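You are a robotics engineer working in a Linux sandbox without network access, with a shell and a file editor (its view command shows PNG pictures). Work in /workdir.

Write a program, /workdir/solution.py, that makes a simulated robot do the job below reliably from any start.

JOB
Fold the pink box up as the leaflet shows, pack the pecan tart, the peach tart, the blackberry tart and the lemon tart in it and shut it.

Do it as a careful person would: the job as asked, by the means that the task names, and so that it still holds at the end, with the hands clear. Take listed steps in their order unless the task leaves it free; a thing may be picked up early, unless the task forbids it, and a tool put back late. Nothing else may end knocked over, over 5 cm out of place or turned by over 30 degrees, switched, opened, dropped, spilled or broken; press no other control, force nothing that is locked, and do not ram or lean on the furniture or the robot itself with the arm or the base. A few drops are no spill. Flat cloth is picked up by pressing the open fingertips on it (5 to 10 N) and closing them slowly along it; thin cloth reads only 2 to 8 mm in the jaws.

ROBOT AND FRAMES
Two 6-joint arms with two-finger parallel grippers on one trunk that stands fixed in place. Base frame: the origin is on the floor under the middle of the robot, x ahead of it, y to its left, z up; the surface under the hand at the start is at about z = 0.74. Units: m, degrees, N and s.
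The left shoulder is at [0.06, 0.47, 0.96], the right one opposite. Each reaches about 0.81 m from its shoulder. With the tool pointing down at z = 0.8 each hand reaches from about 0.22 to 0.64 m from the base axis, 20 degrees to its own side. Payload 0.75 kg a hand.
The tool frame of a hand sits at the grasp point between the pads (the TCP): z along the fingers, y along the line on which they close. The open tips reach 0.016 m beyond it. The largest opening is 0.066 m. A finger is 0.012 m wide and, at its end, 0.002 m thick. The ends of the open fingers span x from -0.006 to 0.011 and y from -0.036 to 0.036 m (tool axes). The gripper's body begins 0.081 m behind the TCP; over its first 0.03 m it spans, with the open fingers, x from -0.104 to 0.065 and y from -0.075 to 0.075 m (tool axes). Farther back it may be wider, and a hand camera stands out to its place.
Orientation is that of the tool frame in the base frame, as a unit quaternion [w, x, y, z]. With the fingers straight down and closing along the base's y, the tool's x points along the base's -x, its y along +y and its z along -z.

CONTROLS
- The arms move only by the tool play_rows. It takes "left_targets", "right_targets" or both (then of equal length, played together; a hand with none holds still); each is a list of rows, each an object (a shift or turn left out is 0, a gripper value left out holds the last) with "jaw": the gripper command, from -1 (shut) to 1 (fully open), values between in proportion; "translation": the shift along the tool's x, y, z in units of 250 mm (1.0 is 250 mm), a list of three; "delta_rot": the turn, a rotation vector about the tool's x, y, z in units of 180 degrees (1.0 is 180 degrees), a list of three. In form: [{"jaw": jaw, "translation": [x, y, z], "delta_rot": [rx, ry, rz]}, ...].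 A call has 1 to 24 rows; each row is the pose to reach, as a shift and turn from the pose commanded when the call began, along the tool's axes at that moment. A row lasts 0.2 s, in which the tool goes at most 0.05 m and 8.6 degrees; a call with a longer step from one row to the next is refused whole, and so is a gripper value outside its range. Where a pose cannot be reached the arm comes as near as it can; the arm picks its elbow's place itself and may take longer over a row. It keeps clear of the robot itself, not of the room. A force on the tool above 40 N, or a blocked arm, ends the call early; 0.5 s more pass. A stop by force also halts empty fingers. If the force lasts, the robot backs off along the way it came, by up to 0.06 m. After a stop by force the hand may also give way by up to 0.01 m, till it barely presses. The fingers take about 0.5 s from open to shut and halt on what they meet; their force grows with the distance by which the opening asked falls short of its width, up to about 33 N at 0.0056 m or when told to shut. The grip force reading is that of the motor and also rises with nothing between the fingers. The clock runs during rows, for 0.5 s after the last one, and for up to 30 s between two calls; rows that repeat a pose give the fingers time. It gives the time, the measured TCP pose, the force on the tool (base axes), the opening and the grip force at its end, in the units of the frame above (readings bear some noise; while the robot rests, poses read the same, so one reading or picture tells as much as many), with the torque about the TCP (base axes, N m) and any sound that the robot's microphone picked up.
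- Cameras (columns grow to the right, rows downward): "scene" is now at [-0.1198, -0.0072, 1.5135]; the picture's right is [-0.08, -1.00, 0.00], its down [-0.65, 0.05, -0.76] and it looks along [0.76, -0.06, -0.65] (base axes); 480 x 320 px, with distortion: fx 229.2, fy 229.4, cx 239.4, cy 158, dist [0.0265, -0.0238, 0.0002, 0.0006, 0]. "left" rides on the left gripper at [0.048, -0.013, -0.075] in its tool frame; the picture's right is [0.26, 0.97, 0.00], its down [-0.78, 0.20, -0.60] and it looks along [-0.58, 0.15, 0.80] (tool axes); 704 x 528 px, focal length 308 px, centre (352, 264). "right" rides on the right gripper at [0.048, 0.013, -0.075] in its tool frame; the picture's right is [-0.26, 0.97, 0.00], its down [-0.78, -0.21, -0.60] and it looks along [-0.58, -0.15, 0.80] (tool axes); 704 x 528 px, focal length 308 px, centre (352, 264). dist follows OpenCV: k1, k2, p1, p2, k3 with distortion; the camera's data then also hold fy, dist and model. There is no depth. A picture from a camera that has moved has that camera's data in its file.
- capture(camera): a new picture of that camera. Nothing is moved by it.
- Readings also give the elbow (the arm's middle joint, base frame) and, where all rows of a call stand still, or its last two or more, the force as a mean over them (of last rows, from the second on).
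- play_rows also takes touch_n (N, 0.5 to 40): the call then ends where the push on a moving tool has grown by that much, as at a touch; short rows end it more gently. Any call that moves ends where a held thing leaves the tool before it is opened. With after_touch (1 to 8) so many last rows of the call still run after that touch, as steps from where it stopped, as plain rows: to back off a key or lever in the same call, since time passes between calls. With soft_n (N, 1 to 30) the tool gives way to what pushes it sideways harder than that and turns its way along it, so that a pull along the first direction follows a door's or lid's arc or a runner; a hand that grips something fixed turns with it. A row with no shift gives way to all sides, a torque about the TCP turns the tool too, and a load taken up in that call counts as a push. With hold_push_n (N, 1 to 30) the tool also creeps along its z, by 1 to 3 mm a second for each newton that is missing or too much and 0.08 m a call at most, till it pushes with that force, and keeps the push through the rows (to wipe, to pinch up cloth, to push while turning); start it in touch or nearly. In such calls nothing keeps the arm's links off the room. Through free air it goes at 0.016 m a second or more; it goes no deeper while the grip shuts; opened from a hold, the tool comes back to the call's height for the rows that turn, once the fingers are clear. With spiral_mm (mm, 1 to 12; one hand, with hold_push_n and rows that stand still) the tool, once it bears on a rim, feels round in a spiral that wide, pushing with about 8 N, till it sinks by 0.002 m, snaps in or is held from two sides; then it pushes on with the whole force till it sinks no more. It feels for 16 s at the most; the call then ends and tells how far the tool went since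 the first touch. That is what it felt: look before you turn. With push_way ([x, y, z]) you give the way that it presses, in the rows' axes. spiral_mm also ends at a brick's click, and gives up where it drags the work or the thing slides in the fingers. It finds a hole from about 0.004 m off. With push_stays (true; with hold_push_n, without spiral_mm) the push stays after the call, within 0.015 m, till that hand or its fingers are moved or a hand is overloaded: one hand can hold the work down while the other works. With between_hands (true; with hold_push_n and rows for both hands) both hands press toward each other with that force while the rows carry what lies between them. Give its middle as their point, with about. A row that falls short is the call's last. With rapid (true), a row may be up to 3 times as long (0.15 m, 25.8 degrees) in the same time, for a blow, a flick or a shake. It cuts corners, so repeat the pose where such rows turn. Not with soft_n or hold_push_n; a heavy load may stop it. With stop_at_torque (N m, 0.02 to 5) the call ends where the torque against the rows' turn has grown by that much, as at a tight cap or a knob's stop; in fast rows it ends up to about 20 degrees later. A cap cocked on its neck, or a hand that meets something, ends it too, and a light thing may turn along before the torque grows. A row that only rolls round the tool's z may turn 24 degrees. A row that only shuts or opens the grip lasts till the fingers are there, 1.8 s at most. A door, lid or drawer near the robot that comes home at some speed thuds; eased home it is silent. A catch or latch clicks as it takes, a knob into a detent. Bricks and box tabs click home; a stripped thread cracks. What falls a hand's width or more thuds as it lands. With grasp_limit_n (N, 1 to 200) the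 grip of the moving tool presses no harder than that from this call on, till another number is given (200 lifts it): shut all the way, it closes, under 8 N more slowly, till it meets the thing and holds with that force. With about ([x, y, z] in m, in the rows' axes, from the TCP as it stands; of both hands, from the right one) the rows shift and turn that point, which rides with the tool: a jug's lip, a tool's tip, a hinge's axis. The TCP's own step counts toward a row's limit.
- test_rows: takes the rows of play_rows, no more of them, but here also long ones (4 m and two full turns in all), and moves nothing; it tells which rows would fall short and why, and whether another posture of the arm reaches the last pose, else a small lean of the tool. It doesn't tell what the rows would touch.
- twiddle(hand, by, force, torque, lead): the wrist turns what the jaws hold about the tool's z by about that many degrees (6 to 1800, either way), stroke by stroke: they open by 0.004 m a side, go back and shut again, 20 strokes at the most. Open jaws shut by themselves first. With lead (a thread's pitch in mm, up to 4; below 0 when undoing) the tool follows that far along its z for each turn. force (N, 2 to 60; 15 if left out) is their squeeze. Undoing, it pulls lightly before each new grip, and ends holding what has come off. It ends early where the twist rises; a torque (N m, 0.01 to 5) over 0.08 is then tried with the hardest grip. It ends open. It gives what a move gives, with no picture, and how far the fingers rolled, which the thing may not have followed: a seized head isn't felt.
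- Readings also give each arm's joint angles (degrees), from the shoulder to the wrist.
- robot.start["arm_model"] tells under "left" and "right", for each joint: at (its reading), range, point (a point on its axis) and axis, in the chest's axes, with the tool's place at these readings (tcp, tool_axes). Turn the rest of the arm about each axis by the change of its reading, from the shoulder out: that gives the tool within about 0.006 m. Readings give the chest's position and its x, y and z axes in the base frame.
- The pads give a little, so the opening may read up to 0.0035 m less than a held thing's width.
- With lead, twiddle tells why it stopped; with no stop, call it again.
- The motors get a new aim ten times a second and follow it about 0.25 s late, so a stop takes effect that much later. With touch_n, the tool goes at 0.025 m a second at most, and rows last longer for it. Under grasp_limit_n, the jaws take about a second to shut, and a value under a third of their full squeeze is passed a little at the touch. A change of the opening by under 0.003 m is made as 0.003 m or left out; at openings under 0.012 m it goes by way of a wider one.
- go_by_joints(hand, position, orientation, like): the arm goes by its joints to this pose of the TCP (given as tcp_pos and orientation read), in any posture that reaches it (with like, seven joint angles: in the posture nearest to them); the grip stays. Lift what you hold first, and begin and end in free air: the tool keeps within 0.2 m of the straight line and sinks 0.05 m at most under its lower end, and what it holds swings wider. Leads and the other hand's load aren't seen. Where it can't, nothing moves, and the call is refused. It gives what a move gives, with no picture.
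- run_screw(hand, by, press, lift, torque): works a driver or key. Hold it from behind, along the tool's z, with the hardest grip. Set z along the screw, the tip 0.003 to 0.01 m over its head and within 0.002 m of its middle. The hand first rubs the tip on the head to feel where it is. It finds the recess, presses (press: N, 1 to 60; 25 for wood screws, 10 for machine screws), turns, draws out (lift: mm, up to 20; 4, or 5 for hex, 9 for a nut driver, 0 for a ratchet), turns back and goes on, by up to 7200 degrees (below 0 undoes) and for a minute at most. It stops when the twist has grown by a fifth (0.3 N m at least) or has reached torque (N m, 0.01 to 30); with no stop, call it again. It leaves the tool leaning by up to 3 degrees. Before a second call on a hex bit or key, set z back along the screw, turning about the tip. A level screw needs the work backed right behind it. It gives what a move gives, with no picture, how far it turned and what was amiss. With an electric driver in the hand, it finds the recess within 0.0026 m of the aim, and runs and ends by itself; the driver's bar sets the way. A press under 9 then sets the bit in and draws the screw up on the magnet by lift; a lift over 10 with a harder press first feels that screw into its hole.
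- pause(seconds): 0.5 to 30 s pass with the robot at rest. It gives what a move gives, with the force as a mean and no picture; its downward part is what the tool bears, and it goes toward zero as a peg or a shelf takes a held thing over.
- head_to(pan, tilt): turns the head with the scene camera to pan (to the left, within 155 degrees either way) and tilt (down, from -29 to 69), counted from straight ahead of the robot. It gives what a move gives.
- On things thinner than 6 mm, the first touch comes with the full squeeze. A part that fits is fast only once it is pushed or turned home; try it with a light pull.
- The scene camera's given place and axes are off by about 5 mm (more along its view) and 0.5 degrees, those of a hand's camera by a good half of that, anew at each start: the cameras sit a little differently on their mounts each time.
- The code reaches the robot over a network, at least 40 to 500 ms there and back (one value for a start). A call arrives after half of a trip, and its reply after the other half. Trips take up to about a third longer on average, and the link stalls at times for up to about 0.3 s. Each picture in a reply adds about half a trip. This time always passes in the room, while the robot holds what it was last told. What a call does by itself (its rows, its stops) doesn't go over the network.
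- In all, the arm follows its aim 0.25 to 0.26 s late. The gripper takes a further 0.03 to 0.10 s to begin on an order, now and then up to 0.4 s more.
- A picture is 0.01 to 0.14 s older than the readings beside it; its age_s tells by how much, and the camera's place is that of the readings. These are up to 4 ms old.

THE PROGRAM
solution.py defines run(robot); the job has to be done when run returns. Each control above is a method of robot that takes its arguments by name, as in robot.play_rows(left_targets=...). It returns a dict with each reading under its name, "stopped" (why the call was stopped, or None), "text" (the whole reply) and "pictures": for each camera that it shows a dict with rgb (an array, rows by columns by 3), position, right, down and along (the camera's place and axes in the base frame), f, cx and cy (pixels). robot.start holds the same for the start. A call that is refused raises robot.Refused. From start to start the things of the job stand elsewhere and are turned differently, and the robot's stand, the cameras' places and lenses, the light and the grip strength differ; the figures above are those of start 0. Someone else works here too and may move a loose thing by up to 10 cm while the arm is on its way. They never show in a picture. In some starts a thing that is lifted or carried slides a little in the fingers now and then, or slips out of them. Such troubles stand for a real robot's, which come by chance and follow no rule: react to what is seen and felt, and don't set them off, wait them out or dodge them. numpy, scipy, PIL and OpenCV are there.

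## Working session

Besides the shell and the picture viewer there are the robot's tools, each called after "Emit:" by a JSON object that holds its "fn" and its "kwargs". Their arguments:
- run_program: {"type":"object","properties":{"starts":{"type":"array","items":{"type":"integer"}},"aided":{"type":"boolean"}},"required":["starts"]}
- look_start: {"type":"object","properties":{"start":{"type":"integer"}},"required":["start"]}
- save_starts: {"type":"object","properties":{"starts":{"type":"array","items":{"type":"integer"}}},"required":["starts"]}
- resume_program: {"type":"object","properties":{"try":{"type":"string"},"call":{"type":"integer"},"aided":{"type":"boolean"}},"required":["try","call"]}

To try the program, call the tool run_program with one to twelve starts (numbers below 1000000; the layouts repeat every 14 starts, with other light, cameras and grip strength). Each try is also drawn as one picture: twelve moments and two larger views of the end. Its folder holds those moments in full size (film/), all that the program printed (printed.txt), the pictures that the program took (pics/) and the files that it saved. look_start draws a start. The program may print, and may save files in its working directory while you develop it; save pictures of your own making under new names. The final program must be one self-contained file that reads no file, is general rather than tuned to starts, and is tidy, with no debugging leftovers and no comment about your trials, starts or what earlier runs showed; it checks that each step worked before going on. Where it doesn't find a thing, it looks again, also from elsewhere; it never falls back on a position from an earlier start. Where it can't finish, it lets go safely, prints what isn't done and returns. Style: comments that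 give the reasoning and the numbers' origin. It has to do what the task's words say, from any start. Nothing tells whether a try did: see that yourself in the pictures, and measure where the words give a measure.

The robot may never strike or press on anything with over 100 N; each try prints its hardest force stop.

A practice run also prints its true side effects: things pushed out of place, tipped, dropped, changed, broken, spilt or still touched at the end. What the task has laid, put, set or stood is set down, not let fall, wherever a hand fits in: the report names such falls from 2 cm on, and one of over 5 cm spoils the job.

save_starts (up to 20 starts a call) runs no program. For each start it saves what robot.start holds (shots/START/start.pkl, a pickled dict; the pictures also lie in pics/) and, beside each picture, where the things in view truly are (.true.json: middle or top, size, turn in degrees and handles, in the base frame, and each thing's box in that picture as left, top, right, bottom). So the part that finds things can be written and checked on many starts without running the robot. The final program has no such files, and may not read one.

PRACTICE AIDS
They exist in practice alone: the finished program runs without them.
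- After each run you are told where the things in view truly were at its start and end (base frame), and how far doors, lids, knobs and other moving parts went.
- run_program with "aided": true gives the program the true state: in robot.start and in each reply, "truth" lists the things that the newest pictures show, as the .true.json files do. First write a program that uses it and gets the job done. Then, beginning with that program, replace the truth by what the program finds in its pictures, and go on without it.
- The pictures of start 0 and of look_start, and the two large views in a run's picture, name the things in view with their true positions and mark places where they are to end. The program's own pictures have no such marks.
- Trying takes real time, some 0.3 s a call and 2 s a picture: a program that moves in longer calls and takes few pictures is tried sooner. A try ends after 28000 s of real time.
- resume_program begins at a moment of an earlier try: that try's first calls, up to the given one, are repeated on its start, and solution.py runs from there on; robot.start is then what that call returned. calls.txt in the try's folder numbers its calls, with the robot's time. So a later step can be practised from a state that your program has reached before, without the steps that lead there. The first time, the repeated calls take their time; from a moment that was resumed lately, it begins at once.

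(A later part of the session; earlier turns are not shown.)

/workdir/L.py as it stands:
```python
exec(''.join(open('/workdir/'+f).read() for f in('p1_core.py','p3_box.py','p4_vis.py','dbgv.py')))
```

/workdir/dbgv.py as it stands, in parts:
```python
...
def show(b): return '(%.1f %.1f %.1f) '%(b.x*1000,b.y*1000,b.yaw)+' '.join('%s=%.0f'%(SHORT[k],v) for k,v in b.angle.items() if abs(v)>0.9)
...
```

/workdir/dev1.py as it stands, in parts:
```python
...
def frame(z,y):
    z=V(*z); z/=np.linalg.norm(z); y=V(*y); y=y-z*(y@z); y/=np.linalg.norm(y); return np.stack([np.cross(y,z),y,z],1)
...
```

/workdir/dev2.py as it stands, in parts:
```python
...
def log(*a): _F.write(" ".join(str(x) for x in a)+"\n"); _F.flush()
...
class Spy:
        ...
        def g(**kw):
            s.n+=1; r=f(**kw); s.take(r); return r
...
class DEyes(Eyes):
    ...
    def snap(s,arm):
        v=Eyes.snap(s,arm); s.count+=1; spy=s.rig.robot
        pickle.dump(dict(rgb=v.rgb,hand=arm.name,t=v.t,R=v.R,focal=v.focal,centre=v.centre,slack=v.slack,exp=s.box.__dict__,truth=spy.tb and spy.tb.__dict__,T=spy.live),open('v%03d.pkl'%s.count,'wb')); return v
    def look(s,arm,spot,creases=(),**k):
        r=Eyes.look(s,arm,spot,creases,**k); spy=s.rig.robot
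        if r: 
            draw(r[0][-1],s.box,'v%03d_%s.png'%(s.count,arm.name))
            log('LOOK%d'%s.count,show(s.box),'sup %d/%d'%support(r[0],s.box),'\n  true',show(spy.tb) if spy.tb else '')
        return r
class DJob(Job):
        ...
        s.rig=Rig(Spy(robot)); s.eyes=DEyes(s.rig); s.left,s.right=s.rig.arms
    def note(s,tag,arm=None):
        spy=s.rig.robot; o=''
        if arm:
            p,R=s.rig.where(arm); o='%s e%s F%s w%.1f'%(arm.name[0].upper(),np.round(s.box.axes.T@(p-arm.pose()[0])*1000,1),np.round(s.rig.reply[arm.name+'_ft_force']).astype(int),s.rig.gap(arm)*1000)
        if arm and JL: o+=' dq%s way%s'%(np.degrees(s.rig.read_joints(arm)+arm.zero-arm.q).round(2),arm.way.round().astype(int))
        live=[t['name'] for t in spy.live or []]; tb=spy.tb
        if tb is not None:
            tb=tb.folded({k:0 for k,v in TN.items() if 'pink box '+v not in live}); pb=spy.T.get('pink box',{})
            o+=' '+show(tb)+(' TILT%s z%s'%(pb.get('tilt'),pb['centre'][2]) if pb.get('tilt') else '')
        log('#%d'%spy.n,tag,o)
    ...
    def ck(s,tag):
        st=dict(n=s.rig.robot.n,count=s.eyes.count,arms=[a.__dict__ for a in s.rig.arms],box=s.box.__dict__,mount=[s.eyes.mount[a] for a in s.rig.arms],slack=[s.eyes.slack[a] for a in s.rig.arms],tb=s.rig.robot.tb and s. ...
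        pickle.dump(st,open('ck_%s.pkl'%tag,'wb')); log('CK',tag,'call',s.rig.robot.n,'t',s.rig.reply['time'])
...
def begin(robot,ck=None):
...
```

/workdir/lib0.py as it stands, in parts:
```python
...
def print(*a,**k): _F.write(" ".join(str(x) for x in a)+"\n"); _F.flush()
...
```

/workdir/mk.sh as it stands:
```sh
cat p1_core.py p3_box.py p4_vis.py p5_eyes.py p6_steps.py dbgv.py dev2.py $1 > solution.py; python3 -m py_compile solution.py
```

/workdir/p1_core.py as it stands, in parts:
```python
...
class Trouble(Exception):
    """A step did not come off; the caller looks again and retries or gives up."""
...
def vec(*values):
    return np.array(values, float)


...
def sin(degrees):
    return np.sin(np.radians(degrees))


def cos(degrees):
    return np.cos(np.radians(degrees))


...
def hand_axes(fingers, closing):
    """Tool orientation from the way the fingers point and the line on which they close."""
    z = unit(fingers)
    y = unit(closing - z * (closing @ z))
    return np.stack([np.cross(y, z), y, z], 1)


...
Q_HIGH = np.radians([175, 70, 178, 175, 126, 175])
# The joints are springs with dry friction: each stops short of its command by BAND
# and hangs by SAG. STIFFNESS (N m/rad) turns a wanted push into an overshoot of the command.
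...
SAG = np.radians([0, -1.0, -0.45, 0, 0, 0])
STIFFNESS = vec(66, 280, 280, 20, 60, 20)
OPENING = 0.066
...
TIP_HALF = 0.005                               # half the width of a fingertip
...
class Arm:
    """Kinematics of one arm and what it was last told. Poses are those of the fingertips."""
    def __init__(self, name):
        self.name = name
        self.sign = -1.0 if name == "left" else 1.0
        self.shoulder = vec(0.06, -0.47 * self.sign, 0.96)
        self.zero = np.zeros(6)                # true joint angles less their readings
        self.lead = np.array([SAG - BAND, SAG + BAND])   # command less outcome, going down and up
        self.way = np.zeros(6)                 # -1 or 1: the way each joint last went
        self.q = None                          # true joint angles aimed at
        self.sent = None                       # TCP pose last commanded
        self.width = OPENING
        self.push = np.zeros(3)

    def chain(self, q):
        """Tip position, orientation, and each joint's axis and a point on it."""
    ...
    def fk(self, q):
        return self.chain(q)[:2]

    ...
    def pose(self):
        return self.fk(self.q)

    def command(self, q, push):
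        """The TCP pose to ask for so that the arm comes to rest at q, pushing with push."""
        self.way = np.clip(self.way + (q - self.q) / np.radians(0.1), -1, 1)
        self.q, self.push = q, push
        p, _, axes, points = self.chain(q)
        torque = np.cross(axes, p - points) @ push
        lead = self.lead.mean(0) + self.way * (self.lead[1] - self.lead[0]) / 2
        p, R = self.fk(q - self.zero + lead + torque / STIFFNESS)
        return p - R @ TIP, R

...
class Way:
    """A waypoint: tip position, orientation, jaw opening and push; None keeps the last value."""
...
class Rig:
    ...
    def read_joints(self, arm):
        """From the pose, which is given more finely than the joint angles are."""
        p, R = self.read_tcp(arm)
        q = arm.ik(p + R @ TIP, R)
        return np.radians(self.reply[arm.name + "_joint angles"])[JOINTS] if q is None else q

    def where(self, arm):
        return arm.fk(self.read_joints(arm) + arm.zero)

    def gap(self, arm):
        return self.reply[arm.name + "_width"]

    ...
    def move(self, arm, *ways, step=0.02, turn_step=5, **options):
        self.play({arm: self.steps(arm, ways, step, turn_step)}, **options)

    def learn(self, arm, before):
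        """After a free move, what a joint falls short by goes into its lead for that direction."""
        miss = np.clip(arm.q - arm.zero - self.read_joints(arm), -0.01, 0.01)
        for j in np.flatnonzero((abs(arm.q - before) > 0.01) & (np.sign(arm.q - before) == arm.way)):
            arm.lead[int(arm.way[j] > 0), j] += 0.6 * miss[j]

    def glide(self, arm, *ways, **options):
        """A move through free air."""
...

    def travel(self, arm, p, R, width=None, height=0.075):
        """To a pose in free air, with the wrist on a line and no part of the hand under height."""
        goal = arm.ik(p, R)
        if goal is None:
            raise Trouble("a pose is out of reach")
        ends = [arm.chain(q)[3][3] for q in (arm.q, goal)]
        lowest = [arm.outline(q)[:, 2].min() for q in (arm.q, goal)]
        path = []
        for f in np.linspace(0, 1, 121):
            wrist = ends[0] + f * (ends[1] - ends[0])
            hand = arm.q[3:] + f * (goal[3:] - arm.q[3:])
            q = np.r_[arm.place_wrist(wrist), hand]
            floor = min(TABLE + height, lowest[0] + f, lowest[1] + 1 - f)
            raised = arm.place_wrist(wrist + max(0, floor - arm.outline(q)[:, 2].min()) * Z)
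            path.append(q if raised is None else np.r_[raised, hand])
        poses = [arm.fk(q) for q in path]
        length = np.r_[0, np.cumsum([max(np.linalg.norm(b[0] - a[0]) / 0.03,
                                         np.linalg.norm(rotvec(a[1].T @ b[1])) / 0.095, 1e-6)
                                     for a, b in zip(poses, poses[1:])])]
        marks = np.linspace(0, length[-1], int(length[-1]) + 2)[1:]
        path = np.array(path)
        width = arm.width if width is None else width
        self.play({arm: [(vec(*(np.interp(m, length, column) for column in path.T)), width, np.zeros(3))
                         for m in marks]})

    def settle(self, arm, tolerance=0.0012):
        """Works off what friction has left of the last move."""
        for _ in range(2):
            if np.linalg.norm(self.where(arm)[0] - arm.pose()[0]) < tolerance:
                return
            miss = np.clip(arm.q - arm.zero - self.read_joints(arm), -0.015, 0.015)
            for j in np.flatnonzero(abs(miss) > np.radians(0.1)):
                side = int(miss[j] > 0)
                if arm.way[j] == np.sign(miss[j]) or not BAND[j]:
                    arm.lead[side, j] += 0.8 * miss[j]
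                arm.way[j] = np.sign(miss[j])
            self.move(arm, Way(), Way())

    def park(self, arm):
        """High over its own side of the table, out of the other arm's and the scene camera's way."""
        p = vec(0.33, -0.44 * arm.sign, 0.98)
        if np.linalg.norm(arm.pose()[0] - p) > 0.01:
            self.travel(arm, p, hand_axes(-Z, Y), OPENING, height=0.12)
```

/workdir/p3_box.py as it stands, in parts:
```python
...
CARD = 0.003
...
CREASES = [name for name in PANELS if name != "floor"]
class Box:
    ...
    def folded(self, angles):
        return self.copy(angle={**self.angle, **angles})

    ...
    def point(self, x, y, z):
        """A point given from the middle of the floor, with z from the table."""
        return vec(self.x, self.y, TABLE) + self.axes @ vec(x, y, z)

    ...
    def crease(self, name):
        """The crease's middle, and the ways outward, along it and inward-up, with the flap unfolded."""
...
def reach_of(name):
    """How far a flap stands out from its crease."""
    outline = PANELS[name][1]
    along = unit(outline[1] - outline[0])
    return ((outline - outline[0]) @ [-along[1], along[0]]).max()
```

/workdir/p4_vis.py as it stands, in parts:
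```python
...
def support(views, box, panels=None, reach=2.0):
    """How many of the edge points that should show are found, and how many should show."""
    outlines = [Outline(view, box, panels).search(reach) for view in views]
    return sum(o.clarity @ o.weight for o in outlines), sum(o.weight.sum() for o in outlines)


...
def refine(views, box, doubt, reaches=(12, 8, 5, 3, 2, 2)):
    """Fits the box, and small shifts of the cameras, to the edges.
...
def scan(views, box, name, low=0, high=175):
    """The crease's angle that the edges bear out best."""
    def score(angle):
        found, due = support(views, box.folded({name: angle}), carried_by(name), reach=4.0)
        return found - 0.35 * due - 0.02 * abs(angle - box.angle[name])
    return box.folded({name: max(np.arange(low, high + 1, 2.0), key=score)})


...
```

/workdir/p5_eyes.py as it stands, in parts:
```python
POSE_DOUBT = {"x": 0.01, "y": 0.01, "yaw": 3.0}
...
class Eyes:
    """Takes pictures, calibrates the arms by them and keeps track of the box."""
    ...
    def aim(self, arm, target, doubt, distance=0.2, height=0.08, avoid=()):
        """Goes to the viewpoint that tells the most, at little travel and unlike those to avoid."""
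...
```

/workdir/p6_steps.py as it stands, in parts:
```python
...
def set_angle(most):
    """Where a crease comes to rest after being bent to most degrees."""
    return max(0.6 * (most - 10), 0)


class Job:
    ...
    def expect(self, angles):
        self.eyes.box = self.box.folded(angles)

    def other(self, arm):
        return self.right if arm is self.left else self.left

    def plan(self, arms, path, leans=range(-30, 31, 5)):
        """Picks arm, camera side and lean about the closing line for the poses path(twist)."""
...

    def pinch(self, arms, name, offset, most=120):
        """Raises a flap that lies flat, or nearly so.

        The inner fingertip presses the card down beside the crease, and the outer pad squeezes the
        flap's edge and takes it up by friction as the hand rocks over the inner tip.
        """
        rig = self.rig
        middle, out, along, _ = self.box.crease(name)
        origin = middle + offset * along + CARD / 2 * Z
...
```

Emit:
{"fn": "run_program", "kwargs": {"starts": [3,8,27]}}

```text
start 3: the program ran to its end; ended at 485 s after 161 calls; force stops 0; side effects: none; picture: runs/027_start3/film.png
truly, at the start (base frame, m): pink box middle [0.469, 0.258, 0.741], turned 24.0 degrees; pecan tart middle [0.511, -0.235, 0.755], turned -88.0 degrees; pink box inside top [0.468, 0.26, 0.743], turned 24.0 degrees; peach tart middle [0.514, -0.317, 0.755], turned -51.0 degrees; blackberry tart middle [0.601, -0.231, 0.755], turned -14.0 degrees; lemon tart middle [0.604, -0.313, 0.755], turned 23.0 degrees; small baking sheet middle [0.558, -0.274, 0.744], turned -88.0 degrees; pink box left front ear middle [0.419, 0.119, 0.741], turned to -0.0 degrees (shut 90.0, open 0.0); pink box left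 side middle [0.375, 0.217, 0.741], turned to -0.0 degrees (shut 90.0, open 0.0); pink box front wall middle [0.512, 0.16, 0.741], turned to -0.0 degrees (shut 90.0, open 0.0); pink box wall top middle [0.524, 0.134, 0.741], turned to -0.0 degrees (shut 90.0, open 0.0); pink box left back ear middle [0.333, 0.315, 0.741], turned to 0.0 degrees (shut 90.0, open 0.0); pink box inner wall middle [0.535, 0.108, 0.741], turned to 0.0 degrees (shut 90.0, open 0.0)
truly, at the end (base frame, m): pink box middle [0.469, 0.258, 0.741], turned 24.0 degrees; pecan tart middle [0.511, -0.235, 0.755], turned -88.0 degrees; pink box inside top [0.468, 0.26, 0.743], turned 24.0 degrees; peach tart middle [0.514, -0.317, 0.755], turned -51.0 degrees; blackberry tart middle [0.601, -0.231, 0.755], turned -14.0 degrees; lemon tart middle [0.604, -0.313, 0.755], turned 23.0 degrees; pink box left lid wing middle [0.3, 0.416, 0.741], turned to 0.0 degrees (shut 90.0, open 0.0); small baking sheet middle [0.558, -0.274, 0.744], turned -88.0 degrees; pink box lid middle [0.385, 0.45, 0.741], turned to -0.0 degrees (shut 90.0, open 0.0); pink box left front ear middle [0.419, 0.119, 0.741], turned to -0.0 degrees (shut 90.0, open 0.0); pink box lid flap middle [0.346, 0.539, 0.741], turned to 0.0 degrees (shut 90.0, open 0.0); pink box left back ear middle [0.333, 0.315, 0.741], turned to 0.0 degrees (shut 90.0, open 0.0); pink box back wall middle [0.426, 0.356, 0.741], turned to -0.0 degrees (shut 90.0, open 0.0); pink box right lid wing middle [0.467, 0.49, 0.741], turned to 0.0 degrees (shut 90.0, open 0.0); pink box inner wall middle [0.535, 0.108, 0.741], turned to 0.0 degrees (shut 90.0, open 0.0); pink box right back ear middle [0.519, 0.397, 0.741], turned to 0.0 degrees (shut 90.0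, open 0.0)
truly, parts that move: pink box left front ear turns from 90 (shut) to 0 (open) degrees: -0 at the start, -0 to -0 on the way, -0 at the end; pink box left side turns from 90 (shut) to 0 (open) degrees: -0 at the start, -0 to -0 on the way, -0 at the end; pink box front wall turns from 90 (shut) to 0 (open) degrees: -0 at the start, -0 to -0 on the way, -0 at the end; pink box wall top turns from 90 (shut) to 0 (open) degrees: -0 at the start, -0 to -0 on the way, -0 at the end; pink box left back ear turns from 90 (shut) to 0 (open) degrees: 0 at the start, 0 to 0 on the way, 0 at the end; pink box inner wall turns from 90 (shut) to 0 (open) degrees: 0 at the start, 0 to 0 on the way, 0 at the end; pink box back wall turns from 90 (shut) to 0 (open) degrees: -0 at the start, -0 to -0 on the way, -0 at the end; pink box right front ear turns from 90 (shut) to 0 (open) degrees: -0 at the start, -0 to -0 on the way, -0 at the end

start 8: the program ran to its end; ended at 459 s after 161 calls; force stops 0; side effects: none; picture: runs/027_start8/film.png
truly, at the start (base frame, m): pink box middle [0.445, 0.049, 0.741], turned 1.0 degrees; pecan tart middle [0.453, -0.267, 0.755], turned -179.0 degrees; pink box inside top [0.445, 0.051, 0.743], turned 1.0 degrees; peach tart middle [0.371, -0.269, 0.755], turned -142.0 degrees; blackberry tart middle [0.455, -0.357, 0.755], turned -105.0 degrees; lemon tart middle [0.373, -0.359, 0.755], turned -68.0 degrees; small baking sheet middle [0.413, -0.313, 0.744], turned -179.0 degrees; pink box left side middle [0.343, 0.048, 0.741], turned to -0.0 degrees (shut 90.0, open 0.0); pink box left front ear middle [0.344, -0.059, 0.741], turned to -0.0 degrees (shut 90.0, open 0.0); pink box left back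 ear middle [0.342, 0.155, 0.741], turned to 0.0 degrees (shut 90.0, open 0.0); pink box front wall middle [0.446, -0.058, 0.741], turned to -0.0 degrees (shut 90.0, open 0.0); pink box wall top middle [0.446, -0.087, 0.741], turned to -0.0 degrees (shut 90.0, open 0.0); pink box inner wall middle [0.446, -0.115, 0.741], turned to 0.0 degrees (shut 90.0, open 0.0); pink box back wall middle [0.444, 0.157, 0.741], turned to -0.0 degrees (shut 90.0, open 0.0); pink box left lid wing middle [0.351, 0.261, 0.741], turned to 0.0 degrees (shut 90.0, open 0.0); pink box right side middle [0.547, 0.05, 0.741], turned to -0.0 degrees (shut 90.0, open 0.0)
truly, at the end (base frame, m): pink box middle [0.445, 0.049, 0.741], turned 1.0 degrees; pecan tart middle [0.453, -0.267, 0.755], turned -179.0 degrees; pink box inside top [0.445, 0.051, 0.743], turned 1.0 degrees; peach tart middle [0.371, -0.269, 0.755], turned -142.0 degrees; blackberry tart middle [0.455, -0.357, 0.755], turned -105.0 degrees; lemon tart middle [0.373, -0.359, 0.755], turned -68.0 degrees; pink box left front ear middle [0.344, -0.059, 0.741], turned to -0.0 degrees (shut 90.0, open 0.0); pink box inner wall middle [0.446, -0.115, 0.741], turned to 0.0 degrees (shut 90.0, open 0.0); pink box wall top middle [0.446, -0.087, 0.741], turned to -0.0 degrees (shut 90.0, open 0.0); pink box front wall middle [0.446, -0.058, 0.741], turned to -0.0 degrees (shut 90.0, open 0.0); pink box left side middle [0.343, 0.048, 0.741], turned to -0.0 degrees (shut 90.0, open 0.0); small baking sheet middle [0.413, -0.313, 0.744], turned -179.0 degrees; pink box right front ear middle [0.548, -0.057, 0.741], turned to -0.0 degrees (shut 90.0, open 0.0); pink box right side middle [0.547, 0.05, 0.741], turned to -0.0 degrees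 (shut 90.0, open 0.0); pink box left back ear middle [0.342, 0.155, 0.741], turned to 0.0 degrees (shut 90.0, open 0.0); pink box lid flap middle [0.442, 0.356, 0.741], turned to 0.0 degrees (shut 90.0, open 0.0)
truly, parts that move: pink box left side turns from 90 (shut) to 0 (open) degrees: -0 at the start, -0 to -0 on the way, -0 at the end; pink box left front ear turns from 90 (shut) to 0 (open) degrees: -0 at the start, -0 to -0 on the way, -0 at the end; pink box left back ear turns from 90 (shut) to 0 (open) degrees: 0 at the start, 0 to 0 on the way, 0 at the end; pink box front wall turns from 90 (shut) to 0 (open) degrees: -0 at the start, -0 to -0 on the way, -0 at the end; pink box wall top turns from 90 (shut) to 0 (open) degrees: -0 at the start, -0 to -0 on the way, -0 at the end; pink box inner wall turns from 90 (shut) to 0 (open) degrees: 0 at the start, 0 to 0 on the way, 0 at the end; pink box back wall turns from 90 (shut) to 0 (open) degrees: -0 at the start, -0 to -0 on the way, -0 at the end; pink box left lid wing turns from 90 (shut) to 0 (open) degrees: 0 at the start, 0 to 0 on the way, 0 at the end

start 27: the program ran to its end; ended at 454 s after 161 calls; force stops 0; side effects: none; picture: runs/027_start27/film.png
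truly, at the start (base frame, m): pink box middle [0.35, 0.053, 0.741], turned 4.0 degrees; pecan tart middle [0.443, -0.221, 0.755], turned -139.0 degrees; pink box inside top [0.35, 0.055, 0.743], turned 4.0 degrees; peach tart middle [0.381, -0.275, 0.755], turned -102.0 degrees; blackberry tart middle [0.501, -0.29, 0.755], turned -65.0 degrees; lemon tart middle [0.439, -0.343, 0.755], turned -28.0 degrees; small baking sheet middle [0.441, -0.282, 0.744], turned -139.0 degrees; pink box inner wall middle [0.361, -0.111, 0.741], turned to 0.0 degrees (shut 90.0, open 0.0); pink box left side middle [0.248, 0.046, 0.741], turned to -0.0 degrees (shut 90.0, open 0.0); pink box left front ear middle [0.255, -0.061, 0.741], turned to -0.0 degrees (shut 90.0, open 0.0); pink box wall top middle [0.359, -0.083, 0.741], turned to -0.0 degrees (shut 90.0, open 0.0); pink box front wall middle [0.357, -0.054, 0.741], turned to -0.0 degrees (shut 90.0, open 0.0); pink box left back ear middle [0.24, 0.152, 0.741], turned to 0.0 degrees (shut 90.0, open 0.0); pink box back wall middle [0.342, 0.16, 0.741], turned to -0.0 degrees (shut 90.0, open 0.0); pink box right side middle [0.452, 0.06, 0.741], turned to -0.0 degrees (shut 90.0, open 0.0); pink box right front ear middle [0.459, -0.047, 0.741], turned to -0.0 degrees (shut 90.0, open 0.0)
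truly, at the end (base frame, m): pink box middle [0.35, 0.053, 0.741], turned 4.0 degrees; pecan tart middle [0.443, -0.221, 0.755], turned -139.0 degrees; pink box inside top [0.35, 0.055, 0.743], turned 4.0 degrees; peach tart middle [0.381, -0.275, 0.755], turned -102.0 degrees; blackberry tart middle [0.501, -0.29, 0.755], turned -65.0 degrees; lemon tart middle [0.439, -0.343, 0.755], turned -28.0 degrees; pink box inner wall middle [0.361, -0.111, 0.741], turned to 0.0 degrees (shut 90.0, open 0.0); pink box wall top middle [0.359, -0.083, 0.741], turned to -0.0 degrees (shut 90.0, open 0.0); pink box front wall middle [0.357, -0.054, 0.741], turned to -0.0 degrees (shut 90.0, open 0.0); pink box left front ear middle [0.255, -0.061, 0.741], turned to -0.0 degrees (shut 90.0, open 0.0); pink box right front ear middle [0.459, -0.047, 0.741], turned to -0.0 degrees (shut 90.0, open 0.0); small baking sheet middle [0.441, -0.282, 0.744], turned -139.0 degrees; pink box left side middle [0.248, 0.046, 0.741], turned to -0.0 degrees (shut 90.0, open 0.0); pink box right side middle [0.452, 0.06, 0.741], turned to -0.0 degrees (shut 90.0, open 0.0); pink box lid flap middle [0.328, 0.359, 0.741], turned to 0.0 degrees (shut 90.0, open 0.0); pink box back wall middle [0.342, 0.16, 0.741], turned to -0.0 degrees (shut 90.0, open 0.0)
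truly, parts that move: pink box inner wall turns from 90 (shut) to 0 (open) degrees: 0 at the start, 0 to 0 on the way, 0 at the end; pink box left side turns from 90 (shut) to 0 (open) degrees: -0 at the start, -0 to -0 on the way, -0 at the end; pink box left front ear turns from 90 (shut) to 0 (open) degrees: -0 at the start, -0 to -0 on the way, -0 at the end; pink box wall top turns from 90 (shut) to 0 (open) degrees: -0 at the start, -0 to -0 on the way, -0 at the end; pink box front wall turns from 90 (shut) to 0 (open) degrees: -0 at the start, -0 to -0 on the way, -0 at the end; pink box left back ear turns from 90 (shut) to 0 (open) degrees: 0 at the start, 0 to 0 on the way, 0 at the end; pink box back wall turns from 90 (shut) to 0 (open) degrees: -0 at the start, -0 to -0 on the way, -0 at the end; pink box right side turns from 90 (shut) to 0 (open) degrees: -0 at the start, -0 to -0 on the way, -0 at the end
```

```bash
cd /workdir; cat > t4.py <<'EOF'
exec(open('L.py').read())
def grav(a,q):
    p,R,ax,pt=a.chain(q); g=vec(0,0,-9.81); S,e,w=pt[0],pt[2],pt[3]; tau=np.zeros(6)
    for m,c,n in[(0.8,(S+e)/2,2),(0.75,(e+w)/2,3),(0.9,w+R[:,2]*0.09,6)]:
        for j in range(n): tau[j]+=ax[j]@np.cross(c-pt[j],m*g)
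    return tau
for st in(3,8,27):
    D=pickle.load(open('runs/027_start%d/D.pkl'%st,'rb'))
    for h in('left','right'):
        a=Arm(h); E=[d for d in D if d[0]==h]; G=np.array([grav(a,d[1]) for d in E]); S=np.array([d[2] for d in E]); M=np.degrees([d[3] for d in E]); o=''
        mid=(M[::2]+M[1::2])/2; band=(M[::2]*S[::2]+M[1::2]*S[1::2])/2; g=G[::2]
        print(st,h[0],'mid',mid.mean(0).round(2),mid.std(0).round(2),'band',band.mean(0).round(2),band.std(0).round(2))
        for j in(1,2,3,4):
            c=np.polyfit(g[:,j],mid[:,j],1); b=np.polyfit(abs(g[:,j]),band[:,j],1); o+=' | j%d g%.1f..%.1f mid%s r%.2f b%s r%.2f'%(j,g[:,j].min(),g[:,j].max(),c.round(2),(mid[:,j]-np.polyval(c,g[:,j])).std(),b.round(2),(band[:,j]-np.polyval(b,abs(g[:,j]))).std())
        print('   ',o)
EOF
python3 t4.py
```

```text
3 l mid [ 0.   -1.04 -0.36  0.03  0.02  0.  ] [0.06 0.18 0.12 0.12 0.11 0.14] band [0.17 0.8  0.34 0.14 0.17 0.11] [0.05 0.1  0.14 0.1  0.12 0.14]
     | j1 g4.8..9.1 mid[-0.16  0.05] r0.06 b[0.07 0.34] r0.07 | j2 g2.1..3.6 mid[-0.09 -0.1 ] r0.12 b[-0.06  0.51] r0.14 | j3 g-0.3..0.3 mid[-0.53  0.03] r0.10 b[0.03 0.14] r0.10 | j4 g-0.5..0.1 mid[-0.12  0.  ] r0.11 b[0.19 0.15] r0.12
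3 r mid [ 0.03 -1.04 -0.43  0.04  0.08  0.05] [0.06 0.16 0.19 0.18 0.13 0.18] band [0.15 0.76 0.36 0.16 0.2  0.22] [0.06 0.13 0.1  0.14 0.12 0.16]
     | j1 g4.7..9.1 mid[-0.11 -0.25] r0.08 b[0.09 0.15] r0.07 | j2 g2.4..3.8 mid[-0.35  0.64] r0.14 b[-0.03  0.46] r0.10 | j3 g-0.4..0.4 mid[-0.38  0.02] r0.17 b[0.08 0.15] r0.14 | j4 g-0.3..0.3 mid[0.05 0.08] r0.13 b[-0.28  0.24] r0.12
8 l mid [-0.   -1.03 -0.4   0.01  0.03  0.01] [0.05 0.19 0.15 0.11 0.13 0.13] band [0.17 0.76 0.37 0.19 0.19 0.15] [0.07 0.1  0.12 0.12 0.13 0.19]
     | j1 g4.8..9.1 mid[-0.15 -0.02] r0.10 b[0.07 0.27] r0.07 | j2 g2.1..3.6 mid[-0.09 -0.14] r0.15 b[-0.    0.38] r0.12 | j3 g-0.3..0.3 mid[-0.4   0.01] r0.09 b[-0.22  0.22] r0.12 | j4 g-0.5..0.1 mid[-0.44 -0.02] r0.11 b[-0.03  0.19] r0.13
8 r mid [ 0.01 -1.05 -0.42  0.07  0.01  0.03] [0.05 0.17 0.16 0.16 0.15 0.13] band [0.11 0.83 0.39 0.18 0.23 0.18] [0.07 0.13 0.13 0.13 0.11 0.17]
     | j1 g4.7..9.1 mid[-0.11 -0.25] r0.09 b[0.09 0.23] r0.07 | j2 g2.4..3.8 mid[-0.31  0.53] r0.11 b[0.03 0.3 ] r0.13 | j3 g-0.4..0.4 mid[-0.59  0.05] r0.11 b[0.33 0.13] r0.13 | j4 g-0.3..0.3 mid[-0.3  0. ] r0.15 b[0.18 0.21] r0.11
27 l mid [ 0.01 -1.01 -0.37  0.03  0.    0.02] [0.07 0.22 0.15 0.12 0.14 0.11] band [0.17 0.77 0.4  0.12 0.19 0.07] [0.07 0.13 0.13 0.12 0.16 0.17]
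     | j1 g4.8..9.1 mid[-0.17  0.18] r0.12 b[0.1  0.11] r0.08 | j2 g2.1..3.6 mid[-0.08 -0.13] r0.14 b[-0.05  0.54] r0.13 | j3 g-0.3..0.3 mid[-0.63  0.03] r0.08 b[0.34 0.09] r0.11 | j4 g-0.5..0.1 mid[-0.47 -0.05] r0.12 b[0.46 0.12] r0.15
27 r mid [ 0.   -1.04 -0.43  0.08  0.02 -0.04] [0.07 0.17 0.22 0.22 0.18 0.18] band [0.15 0.75 0.39 0.13 0.19 0.17] [0.06 0.16 0.14 0.14 0.13 0.17]
     | j1 g4.7..9.1 mid[-0.11 -0.25] r0.09 b[ 0.11 -0.03] r0.07 | j2 g2.4..3.8 mid[-0.36  0.67] r0.18 b[0.05 0.24] r0.14 | j3 g-0.4..0.4 mid[-0.61  0.05] r0.19 b[0.03 0.12] r0.14 | j4 g-0.3..0.3 mid[-0.16  0.01] r0.18 b[0.19 0.16] r0.12
```

```bash
cd /workdir; python3 - <<'EOF'
s=open('p1_core.py').read()
a=s.index('# The joints are springs'); b=s.index('STIFFNESS = ')
s=s[:a]+'''# The joints are springs with dry friction, measured by coming to postures from both sides:
# each stops short of its command by BAND (rad, more under load) and hangs by SAG per N m of
# the links' weight. STIFFNESS (N m/rad) turns a wanted push into an overshoot of the command.
BAND = np.radians([0.16, 0.2, 0.38, 0.16, 0.19, 0.15])
BAND_PER_LOAD = np.radians([0, 0.082, 0, 0, 0, 0])
SAG = np.radians([0, 0.145, 0.135, 0.5, 0.3, 0])
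'''+s[b:]
s=s.replace("        self.lead = np.array([SAG - BAND, SAG + BAND])   # command less outcome, going down and up\n","        self.trim = np.zeros(6)                # what settling has added to the command\n")
s=s.replace('''        p, _, axes, points = self.chain(q)
        torque = np.cross(axes, p - points) @ push
        lead = self.lead.mean(0) + self.way * (self.lead[1] - self.lead[0]) / 2
        p, R = self.fk(q - self.zero + lead + torque / STIFFNESS)
''','''        p, R, axes, points = self.chain(q)
        links = ((0.8, points[1:3].mean(0), 2), (0.75, points[2:4].mean(0), 3), (0.9, points[3] + 0.09 * R[:, 2], 6))
        load = sum(-9.81 * mass * np.cross(axes, centre - points)[:, 2] * (np.arange(6) < joints)
                   for mass, centre, joints in links)
        lead = (self.way * (BAND + BAND_PER_LOAD * abs(load)) - SAG * load + self.trim
                + np.cross(axes, p - points) @ push / STIFFNESS)
        p, R = self.fk(q - self.zero + lead)
''')
a=s.index('    def learn('); b=s.index('    def travel(')
s=s[:a]+s[b:]
s=s.replace("        width = arm.width if width is None else width\n        self.play","        width = arm.width if width is None else width\n        arm.trim = np.zeros(6)\n        self.play")
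a=s.index("            miss = np.clip(arm.q - arm.zero - self.read_joints(arm), -0.015"); b=s.index("            self.move(arm, Way(), Way())")
s=s[:a]+'''            miss = np.clip(arm.q - arm.zero - self.read_joints(arm), -0.01, 0.01)
            off = abs(miss) > np.radians(0.08)
            arm.trim = arm.trim + 0.7 * miss * off
            arm.way = np.where(off, np.sign(miss), arm.way)
'''+s[b:]
s=s.replace("tolerance=0.0012","tolerance=0.0015")
open('p1_core.py','w').write(s)

s=open('p5_eyes.py').read()
a=s.index('    def look(')
s=s[:a]+'''    def glance(self, arm, creases=()):
        """Measures the box's place and the named creases from where the hand is."""
        doubt = {**POSE_DOUBT, **dict.fromkeys(creases, 10.0)}
        views = [self.snap(arm)]
        box, shifted, _ = refine(views, self.box, doubt, (25, 16, 10, 6, 4))
        for name in creases:
            box = scan(shifted, box, name)
        self.box, shifted, left = refine(views, box, doubt, (6, 4, 3, 2, 2))
        return shifted, left

    def look(self, arm, spot, creases=(), **aiming):
        """The same from a viewpoint chosen for it; spot is given in the box's frame."""
        self.aim(arm, self.box.point(*spot), {**POSE_DOUBT, **dict.fromkeys(creases, 10.0)}, **aiming)
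        return self.glance(arm, creases)
'''
open('p5_eyes.py','w').write(s)
s=open('dev2.py').read().replace("def look(s,arm,spot,creases=(),**k):\n        r=Eyes.look(s,arm,spot,creases,**k)","def glance(s,arm,creases=(),**k):\n        r=Eyes.glance(s,arm,creases,**k)")
s=s.replace("log('LOOK%d'%s.count,show(s.box),'sup %d/%d'%support(r[0],s.box),'\\n  true',show(spy.tb) if spy.tb else '')","log('LOOK%d'%s.count,show(s.box),'sup %d/%d'%support(r[0],s.box),'sd',' '.join('%.1f'%(v*(1000 if k in('x','y') else 1)) for k,v in r[1].items()),'| true',show(spy.tb.folded({k:0 for k in CREASES if k not in creases})) if spy.tb else '')")
open('dev2.py','w').write(s)

s=open('p6_steps.py').read()
a=s.index('    def pinch('); b=s.index('    def note(')
s=s[:a]+'''    def pin(self, name, offset):
        """Where the inner fingertip stands so that the outer one clears the flap's edge by 4.5 mm."""
        middle, out, along, _ = self.box.crease(name)
        length = reach_of(name)
        inset = min(OPENING - 0.0045 - length * cos(self.box.angle[name]), 0.8 * length)
        return middle + offset * along + CARD / 2 * Z - inset * out, out, inset

    @staticmethod
    def rocked(pin, out, twist, tilt, span, lift=0.0):
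        """The pose with the inner fingertip on pin, and the outer one raised by rocking over it."""
        R = hand_axes(sin(tilt) * out - cos(tilt) * Z, out) @ twist
        corner = TIP_HALF * abs(R[2, 0])       # a hand that leans stands on a corner of its tip
        return pin + span / 2 * (cos(tilt) * out + sin(tilt) * Z) + (lift + corner) * Z, R

    def straddle(self, arms, name, offset):
        """Brings the open hand over a flap and measures the flap from there."""
        for _ in range(3):
            pin, out, _ = self.pin(name, offset)
            envelope = ((-3, OPENING, 0.07), (-3, OPENING), (20, 0.055), (42, 0.05), (30, 0.02))
            arm, twist = self.plan(arms, lambda t: [self.rocked(pin, out, t, *step) for step in envelope])
            self.rig.park(self.other(arm))
            self.rig.travel(arm, *self.rocked(pin, out, twist, -3, OPENING, 0.075), OPENING)
            self.eyes.glance(arm, [name])
            if np.linalg.norm(self.pin(name, offset)[0] - pin) < 0.025:
                return arm, twist
        raise Trouble("the %s keeps moving away" % name)

    def touch_down(self, arm, pin, out, twist, tilt, press, **options):
        rig = self.rig
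        rig.move(arm, *[Way(*self.rocked(pin, out, twist, tilt, OPENING, lift)) for lift in (0.06, 0.006)],
                 **options)
        rig.settle(arm)
        rig.move(arm, Way(*self.rocked(pin, out, twist, tilt, OPENING)), Way(), Way(push=-press * Z), step=0.003)

    def pinch(self, arm, twist, name, offset):
        """Raises a flap that lies flat, or nearly so.

        The inner fingertip presses the card down beside the crease, and the outer pad squeezes the
        flap's edge and takes it up by friction as the hand rocks over the inner tip.
        """
        rig = self.rig
        pin, out, inset = self.pin(name, offset)
        length, start = reach_of(name), self.box.angle[name]
        rise = length * sin(start)
        # The edge stays at one spot of the pad, which ties the jaws' span and the tilt to the fold.
        track = []
        for fold in np.arange(start, 100, 3.0):
            edge = vec(inset + length * cos(fold), length * sin(fold))
            span = np.sqrt(max(edge @ edge - rise ** 2, 1e-6))
            tilt = np.degrees(np.arctan2(edge[1], edge[0]) - np.arctan2(rise, span))
            if tilt > 42:
                break
            track.append((tilt, span, fold))
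        # At -3 degrees the outer tip is on the table when the inner one is on the 3 mm card.
        self.touch_down(arm, pin, out, twist, -3, 15, grasp_limit_n=8)
        self.note("down", arm)
        with suppress(Stopped):
            rig.move(arm, Way(*self.rocked(pin, out, twist, -3, track[0][1]), 0), *[Way()] * 4)
            # Closing drags the box a little; rock about the tip where it now is.
            pin = pin + out * (out @ (rig.where(arm)[0] - arm.pose()[0]) + 0.0015)
            self.note("pinch", arm)
            for part in np.array_split(np.array(track[1:]), 3):
                # The press helps to shut the tilted jaws, so the motor has to add less.
                rig.move(arm, *[Way(*self.rocked(pin, out, twist, tilt, span)) for tilt, span, _ in part],
                         grasp_limit_n=float(max(4, 8.5 - 6 * sin(part[-1][0]))))
            rig.move(arm, *[Way()] * 12, Way(push=0 * Z))      # a crease takes its set slowly
            self.note("t%d f%d w%d" % (part[-1][0], part[-1][2], part[-1][1] * 1000), arm)
        p, R = rig.where(arm)
        closing = R[:, 1] * np.sign(R[:, 1] @ out)
        # The outer tip goes beyond the flap's edge, so that the flap springs back without moving the box.
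        clear = p + (OPENING - rig.gap(arm)) / 2 * closing + 0.004 * Z + (inset - 0.005) * out
        rig.move(arm, Way(clear, R, OPENING), Way(), Way(), Way(clear - 0.07 * R[:, 2]), grasp_limit_n=200)
        self.expect({name: max(start, set_angle(track[-1][2]))})

    def rake(self, arm, twist, name, offset, most, hold):
        """Bends a raised flap over to most degrees, or as far toward that as the jaws' span allows.

        The inner fingertip pins the card, and the outer one closes toward it over the crease.
        """
        rig = self.rig
        pin, out, inset = self.pin(name, offset)
        length, tilt = reach_of(name), 30
        # The flap's edge must stay 2 mm short of the inner pad.
        pad = -(inset - 0.002) * sin(tilt) + np.sqrt(length ** 2 - ((inset - 0.002) * cos(tilt)) ** 2)
        most = min(most, 180 - np.degrees(np.arcsin((pad * cos(tilt) + CARD) / length)))
        over = min(OPENING, inset / cos(tilt) + 0.003)
        last = (inset * sin(most) + CARD / 2 * (1 + cos(most))) / sin(most - tilt)

        def way(tilt, span, lift=0.0):
            return Way(*self.rocked(pin, out, twist, tilt, span, lift), span)

        self.touch_down(arm, pin, out, twist, 0, 10)
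        rig.move(arm, way(tilt, over), way(tilt, last), step=0.004)
        rig.reply = rig.robot.pause(seconds=hold)
        self.note("most %d inset %d last %.1f" % (most, inset * 1000, last * 1000), arm)
        rig.move(arm, way(tilt, over), way(0, OPENING), Way(push=0 * Z), step=0.005)
        rig.move(arm, way(0, OPENING, 0.07))
        self.expect({name: max(self.box.angle[name], set_angle(most))})

'''+s[b:]
open('p6_steps.py','w').write(s)
EOF
cat > e1.py <<'EOF'
def main(robot):
    j,_=begin(robot,'024_start8/ck_side-.pkl'); rig,eyes=j.rig,j.eyes; L,R=rig.arms
    name='wing-'; seq=[(140,1),(140,20),(160,10),(175,20)]
    for k in range(8):
        arm,tw=j.straddle([L],name,0.015)
        if j.box.angle[name]<42: j.pinch(arm,tw,name,0.015)
        elif seq: j.rake(arm,tw,name,0.015,*seq.pop(0))
        else: break
    j.ck('wing')
EOF
sh mk.sh e1.py
```

```text
(no output)
```

Emit:
{"fn": "resume_program", "kwargs": {"try": "024_start8", "call": 101, "aided": true}}

```text
start 8: the program ran to its end; ended at 365 s after 98 calls; force stops 0; side effects: none; picture: runs/028_start8/film.png
truly, at the start (base frame, m): pink box middle [0.445, 0.049, 0.741], turned 1.0 degrees; pecan tart middle [0.453, -0.267, 0.755], turned -179.0 degrees; pink box inside top [0.445, 0.051, 0.743], turned 1.0 degrees; peach tart middle [0.371, -0.269, 0.755], turned -142.0 degrees; blackberry tart middle [0.455, -0.357, 0.755], turned -105.0 degrees; lemon tart middle [0.373, -0.359, 0.755], turned -68.0 degrees; small baking sheet middle [0.413, -0.313, 0.744], turned -179.0 degrees; pink box left side middle [0.343, 0.048, 0.741], turned to -0.0 degrees (shut 90.0, open 0.0); pink box left front ear middle [0.344, -0.059, 0.741], turned to -0.0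 degrees (shut 90.0, open 0.0); pink box left back ear middle [0.342, 0.155, 0.741], turned to 0.0 degrees (shut 90.0, open 0.0); pink box front wall middle [0.446, -0.058, 0.741], turned to -0.0 degrees (shut 90.0, open 0.0); pink box wall top middle [0.446, -0.087, 0.741], turned to -0.0 degrees (shut 90.0, open 0.0); pink box inner wall middle [0.446, -0.115, 0.741], turned to 0.0 degrees (shut 90.0, open 0.0); pink box back wall middle [0.444, 0.157, 0.741], turned to -0.0 degrees (shut 90.0, open 0.0); pink box left lid wing middle [0.351, 0.261, 0.741], turned to 0.0 degrees (shut 90.0, open 0.0); pink box right side middle [0.547, 0.05, 0.741], turned to -0.0 degrees (shut 90.0, open 0.0)
truly, at the end (base frame, m): pink box middle [0.43, 0.082, 0.742], turned 16.0 degrees; pecan tart middle [0.453, -0.267, 0.755], turned -179.0 degrees; pink box inside top [0.43, 0.083, 0.743], turned 16.0 degrees; peach tart middle [0.371, -0.269, 0.755], turned -142.0 degrees; blackberry tart middle [0.455, -0.357, 0.755], turned -105.0 degrees; lemon tart middle [0.373, -0.359, 0.755], turned -68.0 degrees; pink box left lid wing middle [0.285, 0.262, 0.742], turned to 2.6 degrees (shut 90.0, open 0.0); pink box lid middle [0.374, 0.283, 0.741], turned to 0.0 degrees (shut 90.0, open 0.0); pink box lid flap middle [0.348, 0.377, 0.742], turned to 0.3 degrees (shut 90.0, open 0.0); pink box left back ear middle [0.319, 0.161, 0.765], turned to -0.7 degrees (shut 90.0, open 0.0); pink box back wall middle [0.401, 0.185, 0.742], turned to -0.0 degrees (shut 90.0, open 0.0); pink box right lid wing middle [0.461, 0.311, 0.742], turned to 0.4 degrees (shut 90.0, open 0.0); pink box right back ear middle [0.5, 0.212, 0.742], turned to 0.4 degrees (shut 90.0, open 0.0); pink box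 left side middle [0.348, 0.059, 0.766], turned to 69.2 degrees (shut 90.0, open 0.0); pink box right side middle [0.529, 0.109, 0.742], turned to 0.5 degrees (shut 90.0, open 0.0); small baking sheet middle [0.413, -0.313, 0.744], turned -179.0 degrees
truly, parts that move: pink box left side turns from 90 (shut) to 0 (open) degrees: -0 at the start, -0 to 69.9 on the way, 69.2 at the end; pink box left front ear turns from 90 (shut) to 0 (open) degrees: -0 at the start, -0.6 to -0 on the way, -0.6 at the end; pink box left back ear turns from 90 (shut) to 0 (open) degrees: 0 at the start, -0.7 to 0 on the way, -0.7 at the end; pink box front wall turns from 90 (shut) to 0 (open) degrees: -0 at the start, -0 to 0.2 on the way, 0.1 at the end; pink box wall top turns from 90 (shut) to 0 (open) degrees: -0 at the start, -0.1 to -0 on the way, -0.1 at the end; pink box inner wall turns from 90 (shut) to 0 (open) degrees: 0 at the start, -0.1 to 0 on the way, -0.1 at the end; pink box back wall turns from 90 (shut) to 0 (open) degrees: -0 at the start, -0.1 to -0 on the way, -0 at the end; pink box left lid wing turns from 90 (shut) to 0 (open) degrees: 0 at the start, 0 to 2.6 on the way, 2.6 at the end
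```

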